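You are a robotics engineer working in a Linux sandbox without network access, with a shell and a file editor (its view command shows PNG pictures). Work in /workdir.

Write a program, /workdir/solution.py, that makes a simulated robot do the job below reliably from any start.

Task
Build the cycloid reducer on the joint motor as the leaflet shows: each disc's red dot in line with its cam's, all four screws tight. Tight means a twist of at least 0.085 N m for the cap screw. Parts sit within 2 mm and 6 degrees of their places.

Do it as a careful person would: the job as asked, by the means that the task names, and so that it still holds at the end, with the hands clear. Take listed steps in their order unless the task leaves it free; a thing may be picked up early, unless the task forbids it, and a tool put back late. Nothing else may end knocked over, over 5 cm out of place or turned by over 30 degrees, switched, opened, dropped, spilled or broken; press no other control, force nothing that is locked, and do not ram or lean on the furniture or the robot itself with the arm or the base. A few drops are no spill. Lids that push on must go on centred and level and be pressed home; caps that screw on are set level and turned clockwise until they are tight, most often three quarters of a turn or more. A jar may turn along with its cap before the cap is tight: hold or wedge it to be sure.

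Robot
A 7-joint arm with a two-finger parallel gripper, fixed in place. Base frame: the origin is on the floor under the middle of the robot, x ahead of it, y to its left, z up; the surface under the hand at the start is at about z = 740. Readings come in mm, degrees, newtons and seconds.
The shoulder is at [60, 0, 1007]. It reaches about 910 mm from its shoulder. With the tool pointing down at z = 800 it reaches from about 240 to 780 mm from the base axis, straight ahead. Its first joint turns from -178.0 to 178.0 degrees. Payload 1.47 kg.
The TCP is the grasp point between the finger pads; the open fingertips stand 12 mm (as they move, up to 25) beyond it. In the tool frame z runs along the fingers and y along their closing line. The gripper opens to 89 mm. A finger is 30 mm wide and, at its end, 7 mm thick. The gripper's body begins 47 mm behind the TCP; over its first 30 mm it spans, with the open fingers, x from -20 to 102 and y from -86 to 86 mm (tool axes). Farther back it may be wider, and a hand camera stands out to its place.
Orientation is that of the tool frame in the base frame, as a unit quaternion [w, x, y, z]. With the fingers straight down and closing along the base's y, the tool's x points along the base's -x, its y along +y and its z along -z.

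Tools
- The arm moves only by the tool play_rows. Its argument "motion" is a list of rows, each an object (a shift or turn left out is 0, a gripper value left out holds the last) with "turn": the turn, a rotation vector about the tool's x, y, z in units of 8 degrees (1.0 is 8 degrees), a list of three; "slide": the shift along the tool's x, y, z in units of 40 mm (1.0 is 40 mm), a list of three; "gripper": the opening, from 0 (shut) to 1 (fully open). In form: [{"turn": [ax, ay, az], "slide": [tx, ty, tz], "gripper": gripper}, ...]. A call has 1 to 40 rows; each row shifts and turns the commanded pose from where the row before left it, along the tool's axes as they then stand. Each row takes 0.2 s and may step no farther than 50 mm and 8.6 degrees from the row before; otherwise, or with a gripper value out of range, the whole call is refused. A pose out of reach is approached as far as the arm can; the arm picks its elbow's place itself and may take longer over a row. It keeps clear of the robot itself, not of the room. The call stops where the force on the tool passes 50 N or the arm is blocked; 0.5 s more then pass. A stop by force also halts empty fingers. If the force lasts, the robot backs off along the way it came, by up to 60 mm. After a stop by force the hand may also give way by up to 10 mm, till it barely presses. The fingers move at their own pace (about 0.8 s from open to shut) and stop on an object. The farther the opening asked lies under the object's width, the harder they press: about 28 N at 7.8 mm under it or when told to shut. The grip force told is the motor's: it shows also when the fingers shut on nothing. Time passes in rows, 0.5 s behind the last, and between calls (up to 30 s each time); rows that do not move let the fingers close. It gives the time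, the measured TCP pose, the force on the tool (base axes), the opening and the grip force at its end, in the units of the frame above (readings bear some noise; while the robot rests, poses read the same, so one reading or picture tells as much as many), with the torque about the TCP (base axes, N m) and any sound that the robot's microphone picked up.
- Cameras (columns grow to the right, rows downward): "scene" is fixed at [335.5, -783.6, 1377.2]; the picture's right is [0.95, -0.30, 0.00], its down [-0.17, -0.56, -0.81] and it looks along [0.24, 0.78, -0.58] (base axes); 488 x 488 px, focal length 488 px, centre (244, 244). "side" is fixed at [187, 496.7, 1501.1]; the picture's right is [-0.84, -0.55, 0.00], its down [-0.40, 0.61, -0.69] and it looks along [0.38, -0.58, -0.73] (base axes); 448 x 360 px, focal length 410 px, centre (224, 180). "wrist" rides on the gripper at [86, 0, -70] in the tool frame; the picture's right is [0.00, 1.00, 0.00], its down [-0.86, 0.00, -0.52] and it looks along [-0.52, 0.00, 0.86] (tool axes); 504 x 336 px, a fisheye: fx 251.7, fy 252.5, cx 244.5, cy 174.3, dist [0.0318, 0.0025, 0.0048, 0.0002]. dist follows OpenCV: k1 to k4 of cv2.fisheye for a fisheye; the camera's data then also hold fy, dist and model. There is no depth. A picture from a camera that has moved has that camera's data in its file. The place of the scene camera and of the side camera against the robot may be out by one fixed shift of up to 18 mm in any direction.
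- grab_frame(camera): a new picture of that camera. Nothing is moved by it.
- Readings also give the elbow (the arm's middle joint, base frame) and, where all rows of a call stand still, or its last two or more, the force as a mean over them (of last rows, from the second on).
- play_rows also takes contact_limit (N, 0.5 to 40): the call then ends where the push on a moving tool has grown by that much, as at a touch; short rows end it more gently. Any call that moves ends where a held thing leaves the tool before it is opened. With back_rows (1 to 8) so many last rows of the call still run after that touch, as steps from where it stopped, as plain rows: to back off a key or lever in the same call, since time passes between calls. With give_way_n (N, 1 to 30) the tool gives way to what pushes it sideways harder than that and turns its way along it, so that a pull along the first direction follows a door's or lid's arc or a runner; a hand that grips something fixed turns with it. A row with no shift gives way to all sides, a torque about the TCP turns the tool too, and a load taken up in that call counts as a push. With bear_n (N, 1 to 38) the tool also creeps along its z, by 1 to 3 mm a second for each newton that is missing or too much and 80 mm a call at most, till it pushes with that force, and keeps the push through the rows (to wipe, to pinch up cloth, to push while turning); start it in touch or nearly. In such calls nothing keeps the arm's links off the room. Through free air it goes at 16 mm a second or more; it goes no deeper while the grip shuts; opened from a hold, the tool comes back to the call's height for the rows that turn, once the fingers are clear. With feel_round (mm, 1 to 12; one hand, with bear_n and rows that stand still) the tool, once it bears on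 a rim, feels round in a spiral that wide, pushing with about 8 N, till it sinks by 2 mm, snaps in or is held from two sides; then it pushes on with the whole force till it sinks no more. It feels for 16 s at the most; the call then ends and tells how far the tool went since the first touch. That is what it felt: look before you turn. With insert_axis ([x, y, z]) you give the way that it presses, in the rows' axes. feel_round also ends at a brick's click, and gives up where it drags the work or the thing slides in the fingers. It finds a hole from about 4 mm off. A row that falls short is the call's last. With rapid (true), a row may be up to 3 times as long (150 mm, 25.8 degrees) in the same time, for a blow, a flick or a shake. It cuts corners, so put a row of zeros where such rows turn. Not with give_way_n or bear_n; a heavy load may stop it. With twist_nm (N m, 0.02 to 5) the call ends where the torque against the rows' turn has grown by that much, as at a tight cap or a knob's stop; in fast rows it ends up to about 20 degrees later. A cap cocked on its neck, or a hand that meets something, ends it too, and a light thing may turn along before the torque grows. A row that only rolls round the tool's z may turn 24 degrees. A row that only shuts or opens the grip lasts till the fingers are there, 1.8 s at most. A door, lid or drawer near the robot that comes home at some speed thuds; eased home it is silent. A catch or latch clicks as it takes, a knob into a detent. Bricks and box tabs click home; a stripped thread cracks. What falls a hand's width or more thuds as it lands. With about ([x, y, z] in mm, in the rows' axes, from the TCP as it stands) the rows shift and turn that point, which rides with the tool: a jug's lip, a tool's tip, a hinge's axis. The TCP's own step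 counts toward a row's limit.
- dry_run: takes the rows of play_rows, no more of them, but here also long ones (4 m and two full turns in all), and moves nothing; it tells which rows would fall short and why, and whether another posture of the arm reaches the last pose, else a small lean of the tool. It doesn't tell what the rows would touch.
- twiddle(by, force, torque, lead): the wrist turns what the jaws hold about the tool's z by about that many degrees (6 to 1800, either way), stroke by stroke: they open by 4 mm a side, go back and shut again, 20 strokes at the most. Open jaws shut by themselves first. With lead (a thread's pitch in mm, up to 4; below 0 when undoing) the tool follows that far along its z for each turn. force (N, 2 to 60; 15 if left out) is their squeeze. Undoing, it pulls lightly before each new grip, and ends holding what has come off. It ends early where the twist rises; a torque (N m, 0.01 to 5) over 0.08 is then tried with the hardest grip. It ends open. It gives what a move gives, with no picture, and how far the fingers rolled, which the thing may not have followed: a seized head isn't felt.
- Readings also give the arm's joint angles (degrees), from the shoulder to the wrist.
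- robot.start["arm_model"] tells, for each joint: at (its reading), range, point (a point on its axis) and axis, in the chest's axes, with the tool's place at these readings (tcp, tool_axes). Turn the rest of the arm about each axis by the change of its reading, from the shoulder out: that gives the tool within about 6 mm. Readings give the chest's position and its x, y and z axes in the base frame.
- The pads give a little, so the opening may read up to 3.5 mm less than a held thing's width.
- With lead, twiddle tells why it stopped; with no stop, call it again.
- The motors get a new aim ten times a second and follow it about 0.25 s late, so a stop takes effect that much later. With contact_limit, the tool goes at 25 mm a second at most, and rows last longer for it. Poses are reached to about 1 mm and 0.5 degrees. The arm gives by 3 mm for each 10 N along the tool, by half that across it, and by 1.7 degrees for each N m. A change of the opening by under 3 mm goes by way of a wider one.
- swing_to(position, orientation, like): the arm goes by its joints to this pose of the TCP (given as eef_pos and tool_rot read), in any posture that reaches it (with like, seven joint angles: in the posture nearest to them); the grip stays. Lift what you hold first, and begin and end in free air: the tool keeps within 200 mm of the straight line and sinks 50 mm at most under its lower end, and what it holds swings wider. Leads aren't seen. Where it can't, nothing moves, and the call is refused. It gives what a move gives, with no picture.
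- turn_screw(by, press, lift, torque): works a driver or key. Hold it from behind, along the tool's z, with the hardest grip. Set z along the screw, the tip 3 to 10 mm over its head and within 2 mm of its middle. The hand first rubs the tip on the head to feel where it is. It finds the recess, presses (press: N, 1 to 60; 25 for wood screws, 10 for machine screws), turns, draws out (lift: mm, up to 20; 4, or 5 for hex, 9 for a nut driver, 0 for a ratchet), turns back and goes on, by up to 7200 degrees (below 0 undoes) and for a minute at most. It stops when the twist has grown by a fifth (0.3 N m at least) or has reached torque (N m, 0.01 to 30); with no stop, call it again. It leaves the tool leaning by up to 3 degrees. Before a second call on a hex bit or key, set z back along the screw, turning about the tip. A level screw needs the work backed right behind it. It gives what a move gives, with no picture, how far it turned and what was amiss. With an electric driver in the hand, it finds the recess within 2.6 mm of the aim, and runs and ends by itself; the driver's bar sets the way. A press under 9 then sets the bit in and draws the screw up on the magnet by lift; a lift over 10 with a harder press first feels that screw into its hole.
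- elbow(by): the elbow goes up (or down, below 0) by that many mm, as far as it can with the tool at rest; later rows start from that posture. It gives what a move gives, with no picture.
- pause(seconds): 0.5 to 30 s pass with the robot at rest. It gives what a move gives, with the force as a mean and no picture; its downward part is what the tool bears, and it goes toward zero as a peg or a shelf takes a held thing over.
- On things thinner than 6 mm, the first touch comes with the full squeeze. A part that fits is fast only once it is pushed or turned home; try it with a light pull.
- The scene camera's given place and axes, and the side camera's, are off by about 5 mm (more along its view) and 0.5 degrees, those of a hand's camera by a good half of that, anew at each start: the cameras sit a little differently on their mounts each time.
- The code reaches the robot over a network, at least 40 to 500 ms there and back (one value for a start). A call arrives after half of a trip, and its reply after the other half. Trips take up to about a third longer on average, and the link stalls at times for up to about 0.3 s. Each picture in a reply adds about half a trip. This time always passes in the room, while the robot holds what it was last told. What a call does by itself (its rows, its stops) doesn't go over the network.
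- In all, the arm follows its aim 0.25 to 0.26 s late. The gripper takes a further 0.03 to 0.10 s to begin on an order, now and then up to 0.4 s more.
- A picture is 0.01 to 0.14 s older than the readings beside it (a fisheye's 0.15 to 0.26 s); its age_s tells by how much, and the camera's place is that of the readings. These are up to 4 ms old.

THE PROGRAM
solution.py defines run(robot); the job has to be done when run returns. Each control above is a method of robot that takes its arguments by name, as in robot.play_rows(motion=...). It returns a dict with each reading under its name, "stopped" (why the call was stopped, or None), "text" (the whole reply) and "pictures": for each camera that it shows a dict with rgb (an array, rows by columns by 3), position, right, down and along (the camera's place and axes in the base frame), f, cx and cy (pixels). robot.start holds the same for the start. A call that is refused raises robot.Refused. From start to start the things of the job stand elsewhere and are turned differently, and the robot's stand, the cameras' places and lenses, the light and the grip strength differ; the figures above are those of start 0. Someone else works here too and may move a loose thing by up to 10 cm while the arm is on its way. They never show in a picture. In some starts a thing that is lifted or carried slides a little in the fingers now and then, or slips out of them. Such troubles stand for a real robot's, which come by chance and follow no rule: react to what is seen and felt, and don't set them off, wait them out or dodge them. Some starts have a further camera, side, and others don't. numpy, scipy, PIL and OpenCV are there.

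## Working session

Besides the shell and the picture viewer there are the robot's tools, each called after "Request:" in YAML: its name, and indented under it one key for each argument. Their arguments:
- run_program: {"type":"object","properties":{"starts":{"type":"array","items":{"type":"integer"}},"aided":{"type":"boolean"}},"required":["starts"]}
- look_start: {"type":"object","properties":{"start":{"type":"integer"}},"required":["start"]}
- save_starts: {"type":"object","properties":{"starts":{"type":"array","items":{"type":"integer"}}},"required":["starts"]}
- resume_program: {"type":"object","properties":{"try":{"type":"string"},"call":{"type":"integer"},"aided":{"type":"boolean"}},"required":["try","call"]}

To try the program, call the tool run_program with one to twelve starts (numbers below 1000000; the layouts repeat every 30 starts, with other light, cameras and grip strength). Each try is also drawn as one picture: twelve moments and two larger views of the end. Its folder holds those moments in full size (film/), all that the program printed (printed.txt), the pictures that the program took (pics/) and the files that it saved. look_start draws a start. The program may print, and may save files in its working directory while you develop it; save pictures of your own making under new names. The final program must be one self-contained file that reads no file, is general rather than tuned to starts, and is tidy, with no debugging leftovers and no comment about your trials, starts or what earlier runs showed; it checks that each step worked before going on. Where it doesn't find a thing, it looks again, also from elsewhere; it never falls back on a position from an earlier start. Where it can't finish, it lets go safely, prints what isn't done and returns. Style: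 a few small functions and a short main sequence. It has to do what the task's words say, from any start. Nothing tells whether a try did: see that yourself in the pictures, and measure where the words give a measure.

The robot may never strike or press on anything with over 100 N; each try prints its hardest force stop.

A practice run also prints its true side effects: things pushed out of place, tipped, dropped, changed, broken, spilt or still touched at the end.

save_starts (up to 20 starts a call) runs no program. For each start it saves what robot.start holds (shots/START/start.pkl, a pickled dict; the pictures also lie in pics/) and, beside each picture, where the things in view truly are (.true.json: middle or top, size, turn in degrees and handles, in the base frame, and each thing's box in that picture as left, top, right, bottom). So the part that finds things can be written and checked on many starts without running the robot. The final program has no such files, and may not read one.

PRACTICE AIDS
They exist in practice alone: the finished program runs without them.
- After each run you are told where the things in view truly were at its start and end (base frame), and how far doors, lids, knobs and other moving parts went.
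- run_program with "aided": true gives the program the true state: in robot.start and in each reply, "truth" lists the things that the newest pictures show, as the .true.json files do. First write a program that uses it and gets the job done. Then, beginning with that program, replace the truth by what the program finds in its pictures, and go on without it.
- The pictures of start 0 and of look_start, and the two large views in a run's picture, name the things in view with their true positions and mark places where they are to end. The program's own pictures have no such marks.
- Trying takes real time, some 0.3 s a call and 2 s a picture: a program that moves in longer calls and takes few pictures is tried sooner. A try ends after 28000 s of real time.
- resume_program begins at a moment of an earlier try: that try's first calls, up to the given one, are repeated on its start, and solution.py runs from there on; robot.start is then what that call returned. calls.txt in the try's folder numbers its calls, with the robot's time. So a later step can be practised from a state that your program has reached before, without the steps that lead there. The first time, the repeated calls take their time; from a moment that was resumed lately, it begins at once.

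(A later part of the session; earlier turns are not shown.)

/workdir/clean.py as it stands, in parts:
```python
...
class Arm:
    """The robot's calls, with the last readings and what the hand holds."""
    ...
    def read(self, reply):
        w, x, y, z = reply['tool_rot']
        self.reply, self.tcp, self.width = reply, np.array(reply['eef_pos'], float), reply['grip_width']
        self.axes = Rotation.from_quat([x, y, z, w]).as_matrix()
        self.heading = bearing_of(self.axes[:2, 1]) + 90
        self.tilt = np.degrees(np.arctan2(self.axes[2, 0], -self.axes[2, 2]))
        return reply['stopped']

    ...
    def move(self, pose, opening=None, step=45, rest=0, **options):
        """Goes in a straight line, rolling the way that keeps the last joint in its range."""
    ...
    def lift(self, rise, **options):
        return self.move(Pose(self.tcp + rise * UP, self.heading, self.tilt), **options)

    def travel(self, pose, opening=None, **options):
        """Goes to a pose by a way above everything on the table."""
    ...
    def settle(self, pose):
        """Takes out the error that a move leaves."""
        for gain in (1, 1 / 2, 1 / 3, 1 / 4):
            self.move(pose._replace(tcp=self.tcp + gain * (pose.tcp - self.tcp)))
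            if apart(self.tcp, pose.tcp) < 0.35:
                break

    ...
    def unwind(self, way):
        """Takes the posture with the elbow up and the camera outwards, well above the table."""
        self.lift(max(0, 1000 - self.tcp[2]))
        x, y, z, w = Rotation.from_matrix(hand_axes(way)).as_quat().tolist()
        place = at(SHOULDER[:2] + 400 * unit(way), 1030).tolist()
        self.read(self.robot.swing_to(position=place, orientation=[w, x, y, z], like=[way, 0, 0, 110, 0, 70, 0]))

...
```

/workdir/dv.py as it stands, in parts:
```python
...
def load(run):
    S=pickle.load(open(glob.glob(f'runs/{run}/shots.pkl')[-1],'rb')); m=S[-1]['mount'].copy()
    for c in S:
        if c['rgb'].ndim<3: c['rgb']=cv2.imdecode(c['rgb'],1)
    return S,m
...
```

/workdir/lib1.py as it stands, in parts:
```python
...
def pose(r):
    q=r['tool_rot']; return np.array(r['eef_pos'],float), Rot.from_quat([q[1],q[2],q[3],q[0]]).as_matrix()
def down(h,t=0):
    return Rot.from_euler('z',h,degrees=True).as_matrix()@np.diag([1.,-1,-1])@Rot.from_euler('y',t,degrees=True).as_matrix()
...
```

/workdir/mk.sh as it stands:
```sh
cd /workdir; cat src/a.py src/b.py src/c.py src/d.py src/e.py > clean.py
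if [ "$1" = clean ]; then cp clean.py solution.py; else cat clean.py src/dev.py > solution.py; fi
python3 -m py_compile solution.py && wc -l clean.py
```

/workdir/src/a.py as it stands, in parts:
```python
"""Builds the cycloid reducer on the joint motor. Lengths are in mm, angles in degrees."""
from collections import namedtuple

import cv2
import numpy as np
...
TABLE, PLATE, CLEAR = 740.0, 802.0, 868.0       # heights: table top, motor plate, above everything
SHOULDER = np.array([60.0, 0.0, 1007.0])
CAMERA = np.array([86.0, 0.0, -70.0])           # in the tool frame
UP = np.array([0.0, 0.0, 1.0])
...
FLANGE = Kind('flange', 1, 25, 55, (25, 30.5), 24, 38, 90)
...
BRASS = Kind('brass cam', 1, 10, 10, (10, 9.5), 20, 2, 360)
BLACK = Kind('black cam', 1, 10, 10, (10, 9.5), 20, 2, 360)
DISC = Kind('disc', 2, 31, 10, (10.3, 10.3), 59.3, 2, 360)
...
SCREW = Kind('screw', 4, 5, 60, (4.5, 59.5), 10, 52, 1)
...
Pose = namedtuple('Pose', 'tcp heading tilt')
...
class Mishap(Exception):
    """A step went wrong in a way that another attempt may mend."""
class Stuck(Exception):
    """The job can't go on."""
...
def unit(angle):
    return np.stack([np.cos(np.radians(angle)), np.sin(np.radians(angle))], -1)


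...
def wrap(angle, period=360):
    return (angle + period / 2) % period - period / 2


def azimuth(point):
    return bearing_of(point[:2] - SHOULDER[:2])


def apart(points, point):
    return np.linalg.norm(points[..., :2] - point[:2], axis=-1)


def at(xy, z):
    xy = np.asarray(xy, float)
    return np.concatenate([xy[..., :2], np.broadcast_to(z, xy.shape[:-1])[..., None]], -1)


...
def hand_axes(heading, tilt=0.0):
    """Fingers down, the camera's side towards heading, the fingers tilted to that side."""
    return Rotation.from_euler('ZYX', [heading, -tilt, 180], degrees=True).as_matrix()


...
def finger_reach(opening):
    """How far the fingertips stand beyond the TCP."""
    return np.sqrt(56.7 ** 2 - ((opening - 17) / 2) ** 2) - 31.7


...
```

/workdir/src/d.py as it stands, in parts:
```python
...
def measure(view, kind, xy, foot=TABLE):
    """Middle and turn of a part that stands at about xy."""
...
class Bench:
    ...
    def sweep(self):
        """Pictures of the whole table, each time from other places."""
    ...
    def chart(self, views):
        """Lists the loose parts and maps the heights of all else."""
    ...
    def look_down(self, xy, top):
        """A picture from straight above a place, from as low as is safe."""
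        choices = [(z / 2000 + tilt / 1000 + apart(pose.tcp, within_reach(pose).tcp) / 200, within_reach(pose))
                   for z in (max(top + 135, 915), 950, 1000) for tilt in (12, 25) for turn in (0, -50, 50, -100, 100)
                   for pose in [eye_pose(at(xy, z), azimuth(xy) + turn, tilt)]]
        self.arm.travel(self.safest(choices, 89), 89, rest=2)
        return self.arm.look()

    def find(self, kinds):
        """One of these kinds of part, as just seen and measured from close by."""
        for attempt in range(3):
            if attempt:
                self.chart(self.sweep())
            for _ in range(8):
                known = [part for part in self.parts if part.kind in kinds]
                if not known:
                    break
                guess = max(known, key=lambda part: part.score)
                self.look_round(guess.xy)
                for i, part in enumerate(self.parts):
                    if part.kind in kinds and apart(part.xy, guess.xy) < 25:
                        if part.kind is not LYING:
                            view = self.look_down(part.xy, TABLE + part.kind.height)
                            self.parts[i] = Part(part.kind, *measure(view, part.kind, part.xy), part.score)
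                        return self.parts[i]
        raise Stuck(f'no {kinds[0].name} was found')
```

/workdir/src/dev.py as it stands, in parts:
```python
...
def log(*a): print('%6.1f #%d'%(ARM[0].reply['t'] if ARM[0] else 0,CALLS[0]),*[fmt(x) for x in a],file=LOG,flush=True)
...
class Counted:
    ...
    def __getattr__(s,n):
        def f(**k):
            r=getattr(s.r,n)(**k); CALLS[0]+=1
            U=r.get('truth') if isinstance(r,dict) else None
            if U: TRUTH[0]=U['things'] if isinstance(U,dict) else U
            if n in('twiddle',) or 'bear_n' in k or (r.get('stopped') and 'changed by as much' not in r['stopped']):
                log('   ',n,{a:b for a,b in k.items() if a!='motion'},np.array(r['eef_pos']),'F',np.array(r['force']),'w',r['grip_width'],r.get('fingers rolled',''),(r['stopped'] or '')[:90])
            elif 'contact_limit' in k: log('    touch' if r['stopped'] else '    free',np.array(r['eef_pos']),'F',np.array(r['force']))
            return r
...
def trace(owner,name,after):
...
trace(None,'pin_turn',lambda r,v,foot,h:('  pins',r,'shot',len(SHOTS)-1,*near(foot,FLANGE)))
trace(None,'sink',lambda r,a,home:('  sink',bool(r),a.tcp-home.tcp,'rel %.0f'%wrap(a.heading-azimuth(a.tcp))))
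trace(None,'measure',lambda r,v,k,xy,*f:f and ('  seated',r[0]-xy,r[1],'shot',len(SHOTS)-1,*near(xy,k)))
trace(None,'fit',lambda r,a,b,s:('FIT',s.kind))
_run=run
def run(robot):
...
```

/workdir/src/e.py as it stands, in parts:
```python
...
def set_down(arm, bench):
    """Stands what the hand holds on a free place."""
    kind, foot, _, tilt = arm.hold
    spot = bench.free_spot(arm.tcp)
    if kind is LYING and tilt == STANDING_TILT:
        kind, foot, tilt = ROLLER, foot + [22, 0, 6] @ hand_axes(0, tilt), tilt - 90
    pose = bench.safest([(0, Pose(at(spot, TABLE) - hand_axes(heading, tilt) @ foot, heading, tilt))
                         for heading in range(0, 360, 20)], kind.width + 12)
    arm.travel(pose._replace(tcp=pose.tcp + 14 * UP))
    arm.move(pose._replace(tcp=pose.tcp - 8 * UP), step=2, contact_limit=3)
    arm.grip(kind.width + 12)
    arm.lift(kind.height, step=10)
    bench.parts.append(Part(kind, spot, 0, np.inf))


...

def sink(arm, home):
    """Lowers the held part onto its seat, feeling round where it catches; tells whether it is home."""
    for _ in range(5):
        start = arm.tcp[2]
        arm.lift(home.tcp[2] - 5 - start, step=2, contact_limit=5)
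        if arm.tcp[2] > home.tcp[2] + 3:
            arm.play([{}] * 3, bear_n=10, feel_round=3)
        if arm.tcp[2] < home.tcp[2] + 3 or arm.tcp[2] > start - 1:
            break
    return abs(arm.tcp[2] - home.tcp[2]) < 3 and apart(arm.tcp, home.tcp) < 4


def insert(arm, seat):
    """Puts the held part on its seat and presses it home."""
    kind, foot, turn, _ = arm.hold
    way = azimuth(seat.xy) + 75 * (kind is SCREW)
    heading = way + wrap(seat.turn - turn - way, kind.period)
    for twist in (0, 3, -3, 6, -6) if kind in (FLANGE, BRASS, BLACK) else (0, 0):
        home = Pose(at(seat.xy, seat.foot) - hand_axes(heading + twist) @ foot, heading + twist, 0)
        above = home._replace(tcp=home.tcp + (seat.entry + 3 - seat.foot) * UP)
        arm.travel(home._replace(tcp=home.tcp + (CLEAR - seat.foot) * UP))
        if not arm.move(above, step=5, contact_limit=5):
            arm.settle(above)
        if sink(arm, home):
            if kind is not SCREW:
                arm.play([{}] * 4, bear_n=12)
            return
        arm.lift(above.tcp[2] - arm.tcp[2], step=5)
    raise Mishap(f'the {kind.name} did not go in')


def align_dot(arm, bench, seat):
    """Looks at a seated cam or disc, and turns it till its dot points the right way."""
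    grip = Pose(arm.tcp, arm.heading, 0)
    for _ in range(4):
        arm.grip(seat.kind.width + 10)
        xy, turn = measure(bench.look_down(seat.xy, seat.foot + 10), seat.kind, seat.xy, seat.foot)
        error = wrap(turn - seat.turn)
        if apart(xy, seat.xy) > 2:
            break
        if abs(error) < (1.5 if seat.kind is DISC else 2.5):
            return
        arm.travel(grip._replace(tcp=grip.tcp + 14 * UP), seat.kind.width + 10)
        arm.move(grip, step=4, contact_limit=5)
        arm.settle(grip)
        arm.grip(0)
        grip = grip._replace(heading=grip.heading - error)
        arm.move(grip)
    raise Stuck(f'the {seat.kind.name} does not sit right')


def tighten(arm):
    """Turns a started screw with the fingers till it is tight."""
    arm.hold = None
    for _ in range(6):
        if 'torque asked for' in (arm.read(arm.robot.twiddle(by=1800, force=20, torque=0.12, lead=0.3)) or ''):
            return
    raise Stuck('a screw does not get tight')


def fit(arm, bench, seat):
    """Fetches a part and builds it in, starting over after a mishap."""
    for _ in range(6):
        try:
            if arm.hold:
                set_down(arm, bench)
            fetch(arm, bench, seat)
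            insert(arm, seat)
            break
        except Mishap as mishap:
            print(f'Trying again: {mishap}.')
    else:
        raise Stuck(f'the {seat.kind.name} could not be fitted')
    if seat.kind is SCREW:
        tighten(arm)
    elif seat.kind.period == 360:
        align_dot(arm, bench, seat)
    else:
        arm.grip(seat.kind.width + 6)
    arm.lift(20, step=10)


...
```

Request:
resume_program:
  try: "runs/013_start72"
  call: 127
  aided: true

```text
start 72: the program ran to its end; ended at 448 s after 257 calls; force stops 0; side effects: cy disc1 is still touched; picture: runs/018_start72/film.png
truly, at the start (base frame, mm): brass cam middle [632.0, -167.0, 745.0], turned -76.0 degrees; cycloid disc middle [731.0, -52.0, 745.0], turned -129.0 degrees; black cam middle [783.0, 207.0, 745.0], turned 94.0 degrees; cycloid disc middle [651.0, 257.0, 745.0], turned -83.0 degrees; steel roller middle [615.0, 86.0, 762.0], turned -2.0 degrees; steel roller middle [652.0, 155.0, 762.0], turned -65.0 degrees; steel roller middle [498.0, 252.0, 748.0], turned -167.0 degrees; steel roller middle [672.0, 116.0, 762.0], turned -49.0 degrees; steel roller middle [799.0, -88.0, 762.0], turned 170.0 degrees; steel roller middle [718.0, 112.0, 762.0], turned 62.0 degrees; steel roller middle [465.0, 49.0, 762.0], turned 21.0 degrees; steel roller middle [542.0, 286.0, 762.0], turned 93.0 degrees; output flange middle [565.0, -470.0, 767.0], turned -126.0 degrees; ball bearing middle [459.0, -62.0, 745.0], turned -150.0 degrees; reducer cover middle [715.0, -231.0, 767.0], turned -103.0 degrees; cap screw middle [544.0, -367.0, 772.0], turned -90.0 degrees
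truly, at the end (base frame, mm): brass cam middle [607.0, -72.0, 807.0], turned -90.0 degrees; cycloid disc middle [731.0, -52.0, 745.0], turned -129.0 degrees; black cam middle [783.0, 207.0, 745.0], turned 94.0 degrees; cycloid disc middle [607.0, -71.0, 808.0], turned -90.0 degrees; steel roller middle [615.0, 86.0, 762.0], turned -2.0 degrees; steel roller middle [652.0, 155.0, 762.0], turned -65.0 degrees; steel roller middle [498.0, 252.0, 748.0], turned -167.0 degrees; steel roller middle [672.0, 116.0, 762.0], turned -49.0 degrees; steel roller middle [799.0, -88.0, 762.0], turned 170.0 degrees; steel roller middle [718.0, 112.0, 762.0], turned 62.0 degrees; steel roller middle [465.0, 49.0, 762.0], turned 21.0 degrees; steel roller middle [542.0, 286.0, 762.0], turned 93.0 degrees; output flange middle [565.0, -470.0, 767.0], turned -126.0 degrees; ball bearing middle [459.0, -62.0, 745.0], turned -150.0 degrees; reducer cover middle [715.0, -231.0, 767.0], turned -103.0 degrees; cap screw middle [544.0, -367.0, 772.0], turned -90.0 degrees
```

```bash
cd /workdir; cut -c1-230 runs/018*/log.txt
```

```text
 210.5 #4     free [607.2 -73.3 840.3] F [-0.1 0.0 -2.2]
 218.5 #9 TRY zero [-0.0 0.7]
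 218.5 #10     touch [607.0 -73.6 825.6] F [-0.2 -0.1 0.8]
 221.3 #10   sink True [-0.3 -0.4 0.4] rel 34
 221.3 #11 TRY in br+0 cy+1 [0.1 -0.2]
 227.5 #18     play_rows {'bear_n': 6, 'insert_axis': [0.4346956830325237, -0.9005772950602536, -0.00044584172618720405], 'give_way_n': 1} [606.7 -72.3 825.7] F [-0.5 -6.0 -2.2] w 59.1  
 234.6 #25 TRY 0 br+2 cy+1 -> br+0 cy+0 F [6.0 -0.5] P [-1.3 -0.3 -0.4 -0.1 -0.4] -> br+0 cy+0
 240.7 #32     play_rows {'bear_n': 6, 'insert_axis': [0.43118664824373515, -0.902259076979106, -0.0025753417530533394], 'give_way_n': 1} [607.1 -72.2 827.0] F [-0.4 -6.7 -0.2] w 59.1  
 247.8 #39 TRY 0 br+0 cy+0 -> br+1 cy+0 F [6.7 -0.4] P [-1.4 0.1 0.9 -0.5 -0.0] -> br+0 cy+0
 253.1 #46     play_rows {'bear_n': 6, 'insert_axis': [0.43860038866973694, -0.8986776823115241, -0.0028499778846519486], 'give_way_n': 1} [607.1 -72.2 828.1] F [-2.1 -6.4 -0.6] w 59.1  
 260.3 #53 TRY 1 br+0 cy+0 -> br+0 cy+0 F [6.4 -2.1] P [-1.4 0.1 2.0 -0.2 -0.2] -> br+0 cy+0
 265.6 #60     play_rows {'bear_n': 6, 'insert_axis': [0.43645203739767074, -0.8997113341080384, -0.005397622528129687], 'give_way_n': 1} [606.8 -72.2 826.6] F [1.9 -5.5 -0.7] w 59.1  
 272.9 #67 TRY 1 br+0 cy+0 -> br+0 cy+0 F [5.5 1.9] P [-1.4 -0.2 0.5 -0.2 -0.2] -> br+0 cy+0
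 278.4 #74     play_rows {'bear_n': 12, 'insert_axis': [0.4329332322579744, -0.9014215222509137, -0.0028382440889916536], 'give_way_n': 1} [606.7 -71.9 826.6] F [0.7 -11.8 -2.5] w 59.1  
 285.4 #81 TRY 2 br+1 cy+0 -> br+0 cy+0 F [11.8 0.7] P [-1.7 -0.3 0.5 -0.8 -0.9] -> br+0 cy+0
 290.8 #88     play_rows {'bear_n': 12, 'insert_axis': [0.4364499671263648, -0.8997264194116317, 0.0019484373532426991], 'give_way_n': 1} [606.9 -72.3 825.2] F [1.3 -11.8 -3.0] w 59.1  
 298.1 #95 TRY 2 br+0 cy+0 -> br+0 cy+0 F [11.8 1.3] P [-1.3 -0.1 -0.9 -0.2 -0.1] -> br+0 cy+0
 307.6 #104 TRY      [-0.3 0.5] [6.1 -2.0] [-1.1 0.3 1.0 -0.2 -0.2] br+0 cy+0
 310.2 #106 TRY      [-0.3 0.3] [6.3 -0.6] [-1.1 0.1 1.2 -0.2 -0.1] br+0 cy+0
 314.8 #113 TRY 3 br+0 cy+0 -> br+0 cy+0 F [6.3 -0.6] P [-1.1 0.1 1.2 -0.2 -0.1] -> br+0 cy+1
 324.1 #122 TRY      [-0.2 1.1] [2.4 1.3] [-0.8 -0.4 -0.5 -0.1 -0.1] br-1 cy+0
 326.7 #124 TRY      [0.2 0.8] [3.0 1.4] [-1.0 -0.6 0.0 -0.1 -0.0] br-1 cy+0
 329.4 #126 TRY      [0.2 0.7] [3.8 0.3] [-1.0 -0.2 -0.8 -0.2 -0.1] br+0 cy+0
 332.0 #128 TRY      [0.0 0.6] [4.2 0.9] [-1.0 -0.2 -0.4 -0.2 -0.1] br+0 cy+0
 336.6 #135 TRY 3 br+0 cy+1 -> br+0 cy+0 F [4.2 0.9] P [-1.0 -0.2 -0.4 -0.2 -0.1] -> br+0 cy+0
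 342.0 #142     play_rows {'bear_n': 6, 'insert_axis': [0.429023128311127, -0.9032868755750608, -0.0034606051463514287], 'give_way_n': 1} [607.0 -72.5 826.4] F [0.0 -6.7 -2.0] w 59.1  
 349.2 #149 TRY 0 br+0 cy+0 -> br+4 cy+0 F [6.7 0.0] P [-1.1 -0.0 0.3 -0.6 -0.1] -> br+3 cy+0
 354.7 #156     play_rows {'bear_n': 6, 'insert_axis': [0.4346899463092752, -0.9005696954793229, -0.0043444403459158175], 'give_way_n': 1} [607.0 -72.2 825.4] F [-0.4 -5.6 -0.5] w 59.1  
 361.8 #163 TRY 0 br+0 cy+0 -> br+0 cy+0 F [5.6 -0.4] P [-1.4 -0.0 -0.7 -0.2 -0.2] -> br+0 cy+0
 367.2 #170     play_rows {'bear_n': 6, 'insert_axis': [0.43117852461804773, -0.9022581968443272, 0.0039020680960909276], 'give_way_n': 1} [607.4 -72.4 827.2] F [-1.8 -5.1 0.7] w 59.1  
 374.4 #177 TRY 1 br+4 cy+0 -> br+0 cy+0 F [5.1 -1.8] P [-1.2 0.4 1.1 -0.8 -0.3] -> br+0 cy+0
 379.8 #184     play_rows {'bear_n': 6, 'insert_axis': [0.4364475326312973, -0.8997265196047574, -0.002396075951011339], 'give_way_n': 1} [607.1 -72.4 825.7] F [-0.3 -6.4 -0.8] w 59.1  
 387.0 #191 TRY 1 br+0 cy+0 -> br+0 cy+0 F [6.4 -0.3] P [-1.2 0.1 -0.4 -0.2 -0.4] -> br+0 cy+0
 392.5 #198     play_rows {'bear_n': 12, 'insert_axis': [0.4329279330184407, -0.9014158175128534, 0.00478839743698727], 'give_way_n': 1} [606.9 -72.0 826.2] F [-0.5 -11.6 -2.2] w 59.1  
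 399.5 #205 TRY 2 br+2 cy+0 -> br+2 cy-1 F [11.6 -0.5] P [-1.6 -0.1 0.1 -1.0 -0.3] -> br+0 cy+0
 405.1 #212     play_rows {'bear_n': 12, 'insert_axis': [0.43292906725444774, -0.9014060138871245, 0.006294509855298278], 'give_way_n': 1} [606.8 -72.3 825.3] F [0.4 -11.9 -1.9] w 59.1  
 412.1 #219 TRY 2 br+0 cy+0 -> br+0 cy+0 F [11.9 0.4] P [-1.3 -0.2 -0.8 -0.8 -0.2] -> br+0 cy+1
 421.3 #228 TRY      [-0.2 0.3] [7.1 -3.2] [-1.2 0.4 -0.1 -0.3 0.2] br+1 cy+0
 423.9 #230 TRY      [-0.5 0.1] [6.9 -1.1] [-1.1 -0.1 1.2 -0.2 0.5] br+0 cy+0
 428.5 #237 TRY 3 br+1 cy+1 -> br+0 cy+0 F [6.9 -1.1] P [-1.1 -0.1 1.2 -0.2 0.5] -> br+0 cy+0
 437.9 #246 TRY      [0.3 0.8] [1.8 1.0] [-0.9 -0.5 -0.7 -0.2 0.2] br-1 cy+0
 440.5 #248 TRY      [0.1 0.9] [2.7 -0.1] [-1.0 -0.3 -0.7 -0.3 0.1] br+0 cy+0
 443.1 #250 TRY      [-0.0 0.8] [4.4 0.5] [-1.1 -0.3 -0.4 -0.3 0.1] br+0 cy+0
 447.7 #257 TRY 3 br+0 cy+0 -> br+0 cy+0 F [4.4 0.5] P [-1.1 -0.3 -0.4 -0.3 0.1] -> br+0 cy+0
 447.7 #257 END
```

```bash
cd /workdir && for s in 60 72 76; do echo == $s; grep -E "sink|bear_n|FIT|twiddle|!" runs/013_start$s/log.txt | cut -c1-150 | sed -e 's/play_rows//' -e 's/stopped in row//' | awk '{$1="";print}' | tail -n +13 | cut -c1-135; done | head -150
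```

```text
== 60
 #204 FIT disc
 #227 sink True [-0.1 -0.2 0.0] rel 11
 #228 {'bear_n': 12} [608.6 -105.5 849.1] F [-2.9 0.5 11.7] w 12.0
 #230 FIT roller
 #251 sink True [0.7 0.3 0.1] rel 4
 #252 {'bear_n': 12} [609.2 -34.7 850.6] F [-2.1 -0.2 11.3] w 12.4
 #254 FIT roller
 #277 sink True [0.3 0.3 0.2] rel -83
 #278 {'bear_n': 12} [643.2 -69.9 849.8] F [-4.1 0.4 11.9] w 12.2
 #280 FIT roller
 #327 {'bear_n': 10, 'feel_round': 3} [568.3 -70.2 849.0] F [1.9 0.2 -0.1] w 12.0 3: it sank and bears again, or i
 #327 sink True [-3.8 -0.9 -1.3] rel -83
 #328 {'bear_n': 12} [570.4 -71.2 848.0] F [-1.6 1.3 13.2] w 12.0
 #330 FIT roller
 #353 sink True [0.4 -0.1 -0.2] rel 54
 #354 {'bear_n': 12} [632.4 -95.4 849.4] F [-3.8 1.0 11.5] w 12.3
 #356 FIT roller
 #401 {'bear_n': 10, 'feel_round': 3} [582.3 -41.8 847.9] F [1.1 -0.5 -0.2] w 11.8 3: it sank and bears again, or
 #401 sink True [-0.4 3.0 -1.7] rel 47
 #402 {'bear_n': 12} [583.1 -42.0 847.7] F [-4.6 -1.2 12.0] w 11.8
 #404 FIT roller
 #428 sink True [-0.4 -0.3 -0.2] rel -40
 #429 {'bear_n': 12} [633.1 -45.5 848.8] F [-2.8 -0.3 11.7] w 11.8
 #431 FIT roller
 #453 sink True [0.1 -0.2 -0.2] rel -35
 #454 {'bear_n': 12} [582.9 -94.9 850.4] F [-2.7 -0.2 11.8] w 12.2
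 #456 FIT roller
 #484 sink True [0.2 0.2 0.4] rel -13
 #485 {'bear_n': 12} [607.6 -70.1 866.3] F [-4.9 0.0 13.2] w 24.0
 #487 FIT flange
 #532 sink True [0.4 -0.4 0.2] rel 0
 #533 {'bear_n': 12} [608.0 -70.6 862.2] F [-5.9 2.3 12.4] w 39.7
 #535 FIT bearing
 #580 sink True [-0.1 0.5 -0.1] rel -33
 #581 {'bear_n': 12} [607.4 -69.3 869.9] F [-2.3 1.8 6.7] w 52.1
 #583 FIT cover
 #606 sink True [-0.1 0.3 -0.8] rel 75
 #607 twiddle {'by': 1800, 'force': 20, 'torque': 0.12, 'lead': 0.3} [644.7 -107.8 871.4] F [0.0 0.1 -0.1] w 16.2 1160.0
 #608 twiddle {'by': 1800, 'force': 20, 'torque': 0.12, 'lead': 0.3} [644.6 -107.9 871.8] F [-0.6 0.2 -0.3] w 16.2 1031.0 the twist at 
 #609 FIT screw
 #630 sink True [-0.3 -0.1 -1.4] rel 75
 #631 twiddle {'by': 1800, 'force': 20, 'torque': 0.12, 'lead': 0.3} [569.6 -32.3 870.4] F [1.0 -0.5 -0.4] w 15.8 1140.0
 #632 twiddle {'by': 1800, 'force': 20, 'torque': 0.12, 'lead': 0.3} [569.7 -33.1 871.8] F [0.0 1.3 0.3] w 15.8 1062.0 the twist at the
 #633 FIT screw
 #653 sink True [-0.3 -0.3 -0.8] rel 74
 #654 twiddle {'by': 1800, 'force': 20, 'torque': 0.12, 'lead': 0.3} [643.6 -32.9 870.6] F [-0.3 0.9 1.1] w 16.9 1160.0
 #655 twiddle {'by': 1800, 'force': 20, 'torque': 0.12, 'lead': 0.3} [644.0 -32.9 870.3] F [-0.2 -0.1 -0.2] w 16.4 900.0
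 #656 twiddle {'by': 1800, 'force': 20, 'torque': 0.12, 'lead': 0.3} [644.4 -33.1 871.8] F [0.6 0.3 0.0] w 14.8 135.0 the twist at the 
 #657 FIT screw
 #679 sink True [-0.1 -0.2 -0.8] rel 75
 #680 twiddle {'by': 1800, 'force': 20, 'torque': 0.12, 'lead': 0.3} [569.8 -107.9 871.3] F [-1.0 0.2 0.2] w 16.2 1170.0
 #681 twiddle {'by': 1800, 'force': 20, 'torque': 0.12, 'lead': 0.3} [569.7 -107.6 870.4] F [0.9 0.7 1.0] w 15.4 790.0 the twist at the
 #682 FIT screw
== 72
 #230 FIT disc
 #253 sink True [-0.2 -0.5 -0.2] rel 11
 #254 {'bear_n': 12} [608.5 -105.8 849.3] F [-1.7 0.9 11.7] w 12.2
 #256 FIT roller
 #279 sink True [0.1 -0.8 -0.2] rel 4
 #280 {'bear_n': 12} [611.0 -35.5 849.4] F [-2.4 2.0 11.2] w 11.2
 #282 FIT roller
 #308 sink True [0.1 -0.4 -0.0] rel -83
 #309 {'bear_n': 12} [642.8 -71.2 850.8] F [-3.0 0.7 11.1] w 12.0
 #311 FIT roller
 #335 sink True [0.3 -0.3 -0.3] rel -82
 #336 {'bear_n': 12} [572.7 -69.5 850.4] F [-3.1 1.0 10.6] w 12.1
 #338 FIT roller
 #362 sink True [0.5 0.1 -0.3] rel 54
 #363 {'bear_n': 12} [632.8 -95.3 849.4] F [-3.8 1.1 12.6] w 11.8
 #365 FIT roller
 #389 sink True [0.5 0.0 0.0] rel 50
 #390 {'bear_n': 12} [583.3 -45.6 849.9] F [-2.3 0.2 12.5] w 12.0
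 #392 FIT roller
 #438 sink True [-0.5 0.1 0.0] rel -41
 #439 {'bear_n': 12} [633.0 -46.1 849.5] F [-1.1 -0.5 10.8] w 11.5
 #441 FIT roller
 #493 sink True [0.3 0.2 -0.0] rel -35
 #494 {'bear_n': 12} [583.8 -94.6 850.0] F [-3.6 -0.4 12.1] w 11.8
 #496 FIT roller
 #520 {'bear_n': 10, 'feel_round': 3} [607.9 -70.3 866.7] F [0.0 0.4 -0.4] w 23.8 3: it sank and bears again, or i
 #520 sink True [-0.3 0.1 0.5] rel -16
 #521 {'bear_n': 12} [607.9 -70.4 866.6] F [-7.1 0.9 11.8] w 23.8
 #523 FIT flange
 #546 sink True [-0.0 0.1 0.5] rel 0
 #547 {'bear_n': 12} [608.3 -70.2 861.4] F [-3.7 1.0 11.7] w 40.4
 #549 FIT bearing
 #574 sink True [0.8 0.3 0.2] rel -2
 #575 {'bear_n': 12} [608.1 -69.7 869.4] F [-6.6 0.9 8.8] w 51.9
 #577 FIT cover
 #599 sink True [-0.2 -0.3 -0.9] rel 75
 #600 twiddle {'by': 1800, 'force': 20, 'torque': 0.12, 'lead': 0.3} [644.1 -107.3 870.6] F [0.8 -0.1 1.2] w 16.7 1160.0
 #601 twiddle {'by': 1800, 'force': 20, 'torque': 0.12, 'lead': 0.3} [644.9 -107.0 871.4] F [0.1 -0.4 -0.9] w 16.0 1031.0 the twist at 
 #602 FIT screw
 #627 sink True [-0.2 -0.5 -1.1] rel 75
 #628 twiddle {'by': 1800, 'force': 20, 'torque': 0.12, 'lead': 0.3} [570.1 -32.6 871.5] F [0.9 -0.8 0.0] w 16.3 1140.0
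 #629 twiddle {'by': 1800, 'force': 20, 'torque': 0.12, 'lead': 0.3} [569.0 -33.1 871.8] F [-0.4 0.1 0.4] w 16.1 1031.0 the twist at th
 #630 FIT screw
 #653 sink True [-0.3 -0.5 -1.5] rel 74
 #654 twiddle {'by': 1800, 'force': 20, 'torque': 0.12, 'lead': 0.3} [644.1 -32.5 870.2] F [0.4 -0.2 0.1] w 16.0 1160.0
 #655 twiddle {'by': 1800, 'force': 20, 'torque': 0.12, 'lead': 0.3} [644.3 -32.9 871.7] F [0.2 0.2 0.3] w 16.0 1031.0 the twist at the
 #656 FIT screw
 #676 sink True [-0.0 -0.2 -1.2] rel 75
 #677 twiddle {'by': 1800, 'force': 20, 'torque': 0.12, 'lead': 0.3} [569.5 -107.6 870.4] F [-0.3 -0.1 0.6] w 16.7 1151.0
 #678 twiddle {'by': 1800, 'force': 20, 'torque': 0.12, 'lead': 0.3} [569.8 -107.7 871.6] F [-0.3 0.1 -0.6] w 16.1 1004.0 the twist at 
 #679 FIT screw
== 76
 #245 sink True [0.2 0.1 -0.1] rel -12
 #246 {'bear_n': 12} [508.6 94.8 848.7] F [-2.6 -1.3 12.1] w 12.3
 #248 FIT roller
 #268 sink True [0.1 0.3 0.4] rel -20
 #269 {'bear_n': 12} [508.8 164.6 849.0] F [-2.0 -0.6 11.3] w 12.1
 #271 FIT roller
 #296 sink True [-0.5 0.3 -0.2] rel 75
 #297 {'bear_n': 12} [542.7 129.9 849.9] F [-3.5 0.2 11.8] w 12.2
 #299 FIT roller
 #322 sink True [0.0 -0.2 -0.0] rel 73
 #323 {'bear_n': 12} [473.3 130.1 850.0] F [-2.9 -0.7 12.3] w 11.8
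 #325 FIT roller
 #350 sink True [0.4 0.3 -0.1] rel 32
 #351 {'bear_n': 12} [533.6 105.7 849.0] F [-2.9 -0.5 11.5] w 12.0
 #353 FIT roller
 #376 sink True [-0.3 0.7 0.1] rel 24
 #377 {'bear_n': 12} [484.6 156.4 850.1] F [-2.1 -1.4 11.8] w 12.2
 #379 FIT roller
 #405 sink True [0.1 0.2 -0.2] rel -63
 #406 {'bear_n': 12} [533.5 154.2 848.9] F [-3.3 -1.8 11.8] w 12.1
 #408 FIT roller
 #430 sink True [0.6 -0.1 -0.2] rel -59
 #431 {'bear_n': 12} [482.6 106.1 849.5] F [-3.8 -0.3 10.9] w 11.9
 #433 FIT roller
 #461 sink True [-0.5 -0.2 0.6] rel -40
 #462 {'bear_n': 12} [506.9 129.7 867.6] F [-2.7 -0.7 11.6] w 23.7
 #464 FIT flange
 #489 sink True [-0.3 0.9 0.2] rel -0
 #490 {'bear_n': 12} [507.7 130.5 862.9] F [-2.8 -1.1 11.0] w 39.7
 #492 FIT bearing
 #515 sink True [0.4 0.5 0.1] rel -17
 #516 {'bear_n': 12} [508.3 130.3 869.4] F [-5.5 -0.5 7.8] w 51.5
 #518 FIT cover
 #543 sink True [-0.2 0.4 -0.9] rel 75
 #544 twiddle {'by': 1800, 'force': 20, 'torque': 0.12, 'lead': 0.3} [544.5 92.8 870.4] F [0.0 0.2 0.6] w 16.6 1016.0
 #545 twiddle {'by': 1800, 'force': 20, 'torque': 0.12, 'lead': 0.3} [544.5 92.2 870.4] F [1.0 -0.6 0.4] w 16.3 759.0
 #546 twiddle {'by': 1800, 'force': 20, 'torque': 0.12, 'lead': 0.3} [544.3 92.4 871.6] F [0.5 0.2 0.6] w 16.3 252.0 the twist at the w
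 #547 FIT screw
 #569 sink True [-0.3 0.3 -1.1] rel 75
 #570 twiddle {'by': 1800, 'force': 20, 'torque': 0.12, 'lead': 0.3} [469.5 167.6 871.8] F [-0.6 -0.3 0.4] w 16.6 1120.0
 #571 twiddle {'by': 1800, 'force': 20, 'torque': 0.12, 'lead': 0.3} [469.7 167.2 870.4] F [0.3 0.5 0.3] w 15.9 903.0
 #572 twiddle {'by': 1800, 'force': 20, 'torque': 0.12, 'lead': 0.3} [469.6 167.7 871.7] F [0.0 0.1 0.3] w 15.9 104.0 the twist at the 
 #573 FIT screw
```

```bash
cd /workdir && grep -l -i -E "slip|left the tool" runs/*/log.txt runs/*/printed.txt runs/*/calls.txt 2>/dev/null; for f in $(grep -l -i -E "slip|left the tool" runs/*/log.txt); do echo $f; grep -i -B4 -A3 -E "slip|left the tool" $f | cut -c1-220; done | head -80
```

```text
runs/011_start45/log.txt
runs/011_start53/log.txt
runs/011_start45/log.txt
held cam 152.8 20.2 [-0.2 -0.  21.9] 16 0 None
held cam 155.8 20.2 [ 0.2  0.1 22.4] 16 0 None
held cam 158.8 20.2 [ 0.1  0.6 21.9] 16 0 None
held cam 161.7 20.2 [-0.1 -0.2 22. ] 16 0 None
held cam 164.5 0.0 [ 53.5  97.7 180.5] -15 0 stopped in row 10: the held thing left the tool; the commanded pose is now the measured one
runs/011_start53/log.txt
steel roller 667.97 [ 94.4 608.8 890.8] [121.7, 24.0, -37.4, 111.3, 27.0, 31.4, -18.9] None
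steel roller 457.58 [ 77.6 400.9 887.4] [123.7, -21.3, -39.8, 155.2, -31.9, 24.1, 23.5] None
held roller 127.2 12.1 [ 0.3 -0.4 33.7] -104 1 None
held roller 129.2 0.0 [  1.2   0.5 173. ] -179 90 None
held roller 130.6 0.0 [  1.4   1.9 172.6] -179 90 stopped in row 1: the held thing left the tool; the commanded pose is now the measured one
held roller 133.7 0.0 [-12.8 -32.5 168.4] 48 0 None
held roller 136.7 0.0 [-115.8   25.6  166.4] 135 0 None
held roller 139.3 0.0 [ -1.3  -1.5 176.1] -179 90 None
```

```bash
cd /workdir && ls -la --time-style=full-iso runs/011*/solution.py runs/011*/log.txt runs/013*/solution.py runs/013*/log.txt runs/012*/log.txt | awk '{print $7,$9}'; for f in runs/011*/calls.txt; do tail -1 $f; done; cat runs/011_start45/solution.py | tail -60 | head -70
```

```text
18:37:22.978720573 runs/011_start42/log.txt
18:30:26.206635609 runs/011_start42/solution.py
18:34:18.406728862 runs/011_start43/log.txt
18:29:11.920861519 runs/011_start43/solution.py
18:34:16.762728935 runs/011_start44/log.txt
18:29:47.777801051 runs/011_start44/solution.py
18:34:36.038728070 runs/011_start45/log.txt
18:29:12.832384078 runs/011_start45/solution.py
18:33:43.946730409 runs/011_start46/log.txt
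18:29:12.225007790 runs/011_start46/solution.py
18:36:44.726722290 runs/011_start47/log.txt
18:29:48.009478681 runs/011_start47/solution.py
18:36:59.490721627 runs/011_start48/log.txt
18:29:47.922043520 runs/011_start48/solution.py
18:35:10.130726539 runs/011_start49/log.txt
18:29:12.350086957 runs/011_start49/solution.py
18:35:38.290725274 runs/011_start50/log.txt
18:30:23.652464215 runs/011_start50/solution.py
18:35:19.754726106 runs/011_start51/log.txt
18:29:46.317223508 runs/011_start51/solution.py
18:35:01.506726926 runs/011_start52/log.txt
18:30:25.624166067 runs/011_start52/solution.py
18:35:45.394724955 runs/011_start53/log.txt
18:30:25.925420054 runs/011_start53/solution.py
18:52:13.547590171 runs/012_start0/log.txt
19:59:48.045938858 runs/013_start60/log.txt
19:29:52.874375996 runs/013_start60/solution.py
20:00:34.605936767 runs/013_start72/log.txt
19:29:52.937700726 runs/013_start72/solution.py
20:03:53.669927827 runs/013_start76/log.txt
19:29:53.226037450 runs/013_start76/solution.py
165 210.4 s play_rows
125 145.1 s play_rows
105 122.2 s play_rows
125 172.0 s play_rows
105 134.4 s play_rows
165 203.3 s play_rows
165 220.3 s play_rows
145 173.8 s play_rows
125 158.9 s play_rows
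125 184.7 s play_rows
105 129.1 s play_rows
125 177.2 s play_rows
        self.read(self.robot.swing_to(position=place, orientation=[w, x, y, z], like=[way, 0, 0, 110, 0, 70, 0]))

    def look(self):
        return View(self.robot.grab_frame(camera='wrist')['pictures']['wrist'], self.mount, self.width)

    def look_from(self, eye, heading, tilt):
        self.move(eye - hand_axes(heading, tilt) @ CAMERA, heading, tilt, rest=1)
        return self.look()


import pickle
LOG=open('log.txt','w')
def log(*a): print(*[np.round(x,2) if isinstance(x,(np.ndarray,float,np.floating)) else x for x in a],file=LOG,flush=True)
SHOTS=[]; TAG=['']
def _look(self):
    r=self.robot.grab_frame(camera='wrist'); c=r['pictures']['wrist']
    c.update(tcp=self.tcp,R=self.axes,tag=TAG[0],truth=r.get('truth'),width=self.width,mount=self.mount.copy(),t=self.reply['t']); SHOTS.append(c)
    return View(c,self.mount,self.width)
Arm.look=_look
def save(): pickle.dump(SHOTS,open('shots.pkl','wb'))
def survey(arm,way):
    views=[]
    for radius,tilt,angles in ((400,15,range(-50,51,25)),(510,20,range(45,-46,-18)),(620,30,range(-48,49,16))):
        for angle in angles:
            arm.move(at(SHOULDER[:2]+radius*unit(way+angle),935),way+angle,tilt,opening=0,rest=1)
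            views.append(arm.look())
    return views
def run(robot):
    try: go(robot)
    finally: save()
def go(robot):
    arm=Arm(robot); T=robot.start['truth']; T=T['things'] if isinstance(T,dict) else T
    way=table_direction(View(robot.start['pictures']['scene'],np.zeros(6))); log('way',way)
    arm.unwind(); log(arm.reply['joint angles'])
    TAG[0]='survey'; V=survey(arm,way); log(arm.reply['joint angles'],arm.reply['t'])
    M,turn,sc=find_plate(V,grid(SHOULDER[:2]+520*unit(way),500,2.)); log('plate',M,turn,sc)
    az=azimuth(M); TAG[0]="calib"; C=[]; arm.grip(89)
    for rel,off,z,t in ((0,0,1030,15),(0,0,960,15),(70,20,950,5),(140,30,950,0),(0,55,945,0),(-70,20,950,5),(-140,30,950,0)):
        C.append(arm.look_from(at(M+off*unit(az+rel),z+10),az+rel,t)); log(arm.tcp,arm.reply['joint angles'],arm.reply['stopped'])
    M,turn,_=find_plate(C[:2],grid(M,70,1.)); log(M,turn,_)
    log('calib',*calibrate(C,M,turn),arm.mount)
    P=sorted(T,key=lambda t:azimuth(np.array(t['centre'])))
    for t in P:
        c=np.array(t['centre']); TAG[0]=t["name"]; arm.width>5 and arm.grip(0); r=np.linalg.norm(c[:2]-SHOULDER[:2])
        arm.look_from(at(c,985),azimuth(c),20); SHOTS[-1]['thing']=t; log(t['name'],r,arm.tcp,arm.reply['joint angles'],arm.reply['stopped'])
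    def room(t): return min(np.linalg.norm(np.array(t['centre'][:2])-q) for q in [M]+[np.array(u['centre'][:2]) for u in T if u is not t])
    for name,w,tip in (('roller',12,771),('disc',59,742),('cam',20,742),('flange',24,780)):
        cand=[t for t in T if name in t['name'] and not t['tilt'] and np.linalg.norm(np.array(t['centre'][:2])-SHOULDER[:2])<690 and room(t)>(95 if name!='roller' else 75) and (name!='roller' or t['centre'][2]<764)]
        if not cand: continue
        t=max(cand,key=room); c=np.array(t['centre'][:2]); h=azimuth(c); TAG[0]='held '+name
        if name=='disc': h=h+wrap(t['yaw']-90-h,360/14)
        z=tip+finger_reach(w)
        arm.move(at(c,900),h,opening=w+12); arm.move(at(c,z+45),h); 
        if arm.move(at(c,z),h,step=5,contact_limit=5): log('blocked',name); arm.move(at(c,920),h); continue
        arm.grip(0); p=arm.tcp
        for q,hh in ((at(c,z),h),(at(c,920),h),(at(M,930),az+60),(at(SHOULDER[:2]+450*unit(way+30),930),way),(at(M,930),az-60),(at(c,920),h)):
            st=arm.move(q,hh,rest=1); arm.look(); U=SHOTS[-1]['truth']; U=U['things'] if isinstance(U,dict) else U
            U=[u for u in U if u['name']==t['name']]; u=min(U,key=lambda u:np.linalg.norm(u['centre']-arm.tcp)) if U else None
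            log('held',name,arm.reply['t'],arm.width,u and np.round((u['centre']-arm.tcp)@arm.axes,1),u and round(wrap(u['yaw']-arm.heading)),u and u['tilt'],arm.reply['stopped'])
        arm.move(at(c,z+10),h); arm.move(at(c,z-1),h,step=2,contact_limit=4); arm.grip(w+12); arm.move(at(c,920),h)
```

```bash
cd /workdir && python3 - <<'E'
import re
p='src/e.py'; s=open(p).read()
a=s.index('def sink('); b=s.index('def fit(')
s=s[:a]+'''def sink(arm, home, entry):
    """Lowers the held part onto its seat, easing it in where it catches; tells whether it is home."""
    for _ in range(5):
        start = arm.tcp[2]
        arm.lift(home.tcp[2] - 5 - start, step=2, contact_limit=5)
        caught = arm.tcp[2]
        if home.tcp[2] + 1.2 < caught < entry - 1.5:
            arm.play([{}] * 6, bear_n=9, give_way_n=1.5)
        if arm.tcp[2] > max(home.tcp[2] + 3, caught - 2.5):
            arm.play([{}] * 3, bear_n=10, feel_round=3)
        if arm.tcp[2] < home.tcp[2] + 1.2 or arm.tcp[2] > start - 1:
            break
    return abs(arm.tcp[2] - home.tcp[2]) < 3 and apart(arm.tcp, home.tcp) < 4


def insert(arm, seat):
    """Puts the held part on its seat."""
    kind, foot, turn, _ = arm.hold
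    way = azimuth(seat.xy) + 75 * (kind is SCREW)
    heading = way + wrap(seat.turn - turn - way, kind.period)
    for twist in (0, 3, -3, 6, -6) if kind in (FLANGE, BRASS, BLACK) else (0, 0):
        home = Pose(at(seat.xy, seat.foot) - hand_axes(heading + twist) @ foot, heading + twist, 0)
        above = home._replace(tcp=home.tcp + (seat.entry + 3 - seat.foot) * UP)
        arm.travel(home._replace(tcp=home.tcp + (CLEAR - seat.foot) * UP))
        if not arm.move(above, step=5, contact_limit=5):
            arm.settle(above)
        if sink(arm, home, above.tcp[2] - 3):
            return home
        arm.lift(above.tcp[2] - arm.tcp[2], step=5)
    raise Mishap(f'the {kind.name} did not go in')


def square_cam(arm, grip, flat):
    """Leans the held disc, and so its cam, on the shaft's flat and slides it up and down: the cam turns true."""
    strokes = [{'slide': [0, 0, step / 40]} for step in (-2, -2, 2, 2) * 2]
    arm.play([{}] * 5 + strokes, bear_n=7, give_way_n=1, insert_axis=(at(-unit(flat), 0) @ arm.axes).tolist())
    arm.settle(grip)


def align_dots(arm, bench, seat, grip):
    """Lets go of a seated cam or disc, looks, and grips it again till the dots point the right way."""
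    kind, grip = seat.kind, grip._replace(tcp=at(grip.tcp, arm.tcp[2] + 0.5))
    for attempt in range(5):
        if kind is DISC:
            square_cam(arm, grip, bench.turn)
        arm.grip(kind.width + 10)
        view = bench.look_down(seat.xy, seat.foot + 10)
        xy, turn = measure(view, kind, seat.xy, seat.foot)
        error, cam_error = wrap(np.array([turn, measure(view, BRASS, seat.xy, seat.foot)[1]]) - seat.turn)
        if apart(xy, seat.xy) > 2:
            break
        if max(abs(error) + 0.5 * (kind is DISC), abs(cam_error)) < 2.5 + attempt / 2:
            return
        arm.travel(grip._replace(tcp=grip.tcp + 14 * UP), kind.width + 10)
        arm.move(grip, step=4, contact_limit=5)
        arm.settle(grip)
        arm.grip(0)
        grip = grip._replace(heading=grip.heading - error)
        arm.move(grip)
    arm.grip(kind.width + 10)
    raise Stuck(f'the {kind.name} does not sit right')


def tighten(arm, grip):
    """Turns a started screw with the fingers till it is tight, and feels that its head is down."""
    arm.hold = None
    for _ in range(8):
        if 'torque asked for' in (arm.read(arm.robot.twiddle(by=1800, force=20, torque=0.12, lead=0.3)) or ''):
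            arm.lift(18, step=10)
            arm.grip(0)
            arm.lift(-20, step=2, contact_limit=3)
            if arm.tcp[2] - finger_reach(0) < SCREW_DOWN + 2:
                return
            arm.lift(8)
            arm.grip(SCREW.width + 8)
            arm.move(grip, step=3, contact_limit=5)
    raise Stuck('a screw does not get tight')


'''+s[b:]
s=s.replace('''            insert(arm, seat)
            break''','''            grip = insert(arm, seat)
            break''').replace("tighten(arm)\n    elif","tighten(arm, grip)\n    elif").replace("align_dot(arm, bench, seat)\n    else","align_dots(arm, bench, seat, grip)\n    else")
s=s.replace('''    arm.travel(pose._replace(tcp=pose.tcp + 14 * UP))
    arm.move(pose._replace(tcp=pose.tcp - 8 * UP), step=2, contact_limit=3)
''','''    arm.travel(pose._replace(tcp=pose.tcp + 70 * UP))
    if not arm.move(pose._replace(tcp=pose.tcp + 10 * UP), step=5, contact_limit=4):
        arm.move(pose._replace(tcp=pose.tcp - 8 * UP), step=2, contact_limit=3)
''')
s=s.replace('''        if arm.hold:
            set_down(arm, bench)
    arm.lift(max(0, 1000 - arm.tcp[2]))''','''        with suppress(Mishap, robot.Refused):
            if arm.hold:
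                set_down(arm, bench)
    arm.grip(min(89, arm.width + 5))
    arm.lift(max(0, 1000 - arm.tcp[2]))''')
open(p,'w').write(s)
p='src/a.py'; s=open(p).read()
s=s.replace("from collections import namedtuple\n","from collections import namedtuple\nfrom contextlib import suppress\n")
s=s.replace("SHOULDER = np","SCREW_DOWN = 851.0                              # the top of a tight screw\nSHOULDER = np")
open(p,'w').write(s)
p='src/d.py'; s=open(p).read()
s=s.replace('''        for attempt in range(3):
            if attempt:
                self.chart(self.sweep())''','''        if abs(self.arm.reply['joint angles'][2]) > 70:
            self.arm.unwind(azimuth(self.arm.tcp))
        for attempt in range(3):
            if attempt:
                self.chart(self.sweep())''')
open(p,'w').write(s)
p='src/dev.py'; s=open(p).read()
s=s.replace("trace(None,'sink',lambda r,a,home:","trace(None,'sink',lambda r,a,home,e:")
s=s.replace("(r['stopped'] or '')[:90]","(r['stopped'] or '')[:90 if n!='twiddle' else 300]")
s=s.replace("""            U=r.get('truth')""","""            if isinstance(r,dict) and r.get('sound'): log('    sound',r['sound'])
            U=r.get('truth')""")
s=s.replace("_run=run","""trace(Arm,'unwind',lambda r,a,w:('  unwind',np.array(a.reply['joint angles']).round()))
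_play=Arm.play
def play(self,rows,**k):
    h=self.hold
    try: return _play(self,rows,**k)
    except Mishap:
        log('SLIP',h.kind,self.tcp,TAG[0]); self.robot.grab_frame(camera='scene')
        log('SLIP truth',[(t['centre'],t['yaw'],t['tilt']) for t in TRUTH[0] or [] if h.kind.name.split()[-1] in t['name']]); raise
Arm.play=play
_run=run""")
open(p,'w').write(s)
E
sh mk.sh; python3 -c "
import pickle;s=pickle.load(open('shots/0/start.pkl','rb'));print(s.keys())"; grep -rn -i "sound\|heard" runs/*/printed.txt | head -3
```

```text
813 clean.py
dict_keys(['stopped', 'text', 't', 'eef_pos', 'tool_rot', 'force', 'moment', 'grip_width', 'gripper_force', 'joint angles', 'elbow', 'chest position', 'chest axes', 'pictures', 'arm_model'])
```

```bash
cd /workdir && python3 - <<'E'
p='src/e.py'; s=open(p).read()
s=s.replace("caught - 2.5)","caught - 1)")
s=s.replace('''    for _ in range(6):
        try:
            if arm.hold:
                set_down(arm, bench)
''','''    for attempt in range(6):
        try:
            if arm.hold:
                set_down(arm, bench)
            if attempt:
                bench.chart(bench.sweep())
''')
open(p,'w').write(s)
p='src/dev.py'; s=open(p).read()
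s=s.replace("""            if isinstance(r,dict) and r.get('sound'): log('    sound',r['sound'])
""","""            for l in r.get('text','').split('\\n'):
                if any(w in l for w in ('thud','click','crack','sound')): log('    sound',l[:200])
""")
open(p,'w').write(s)
E
sh mk.sh
```

```text
815 clean.py
```

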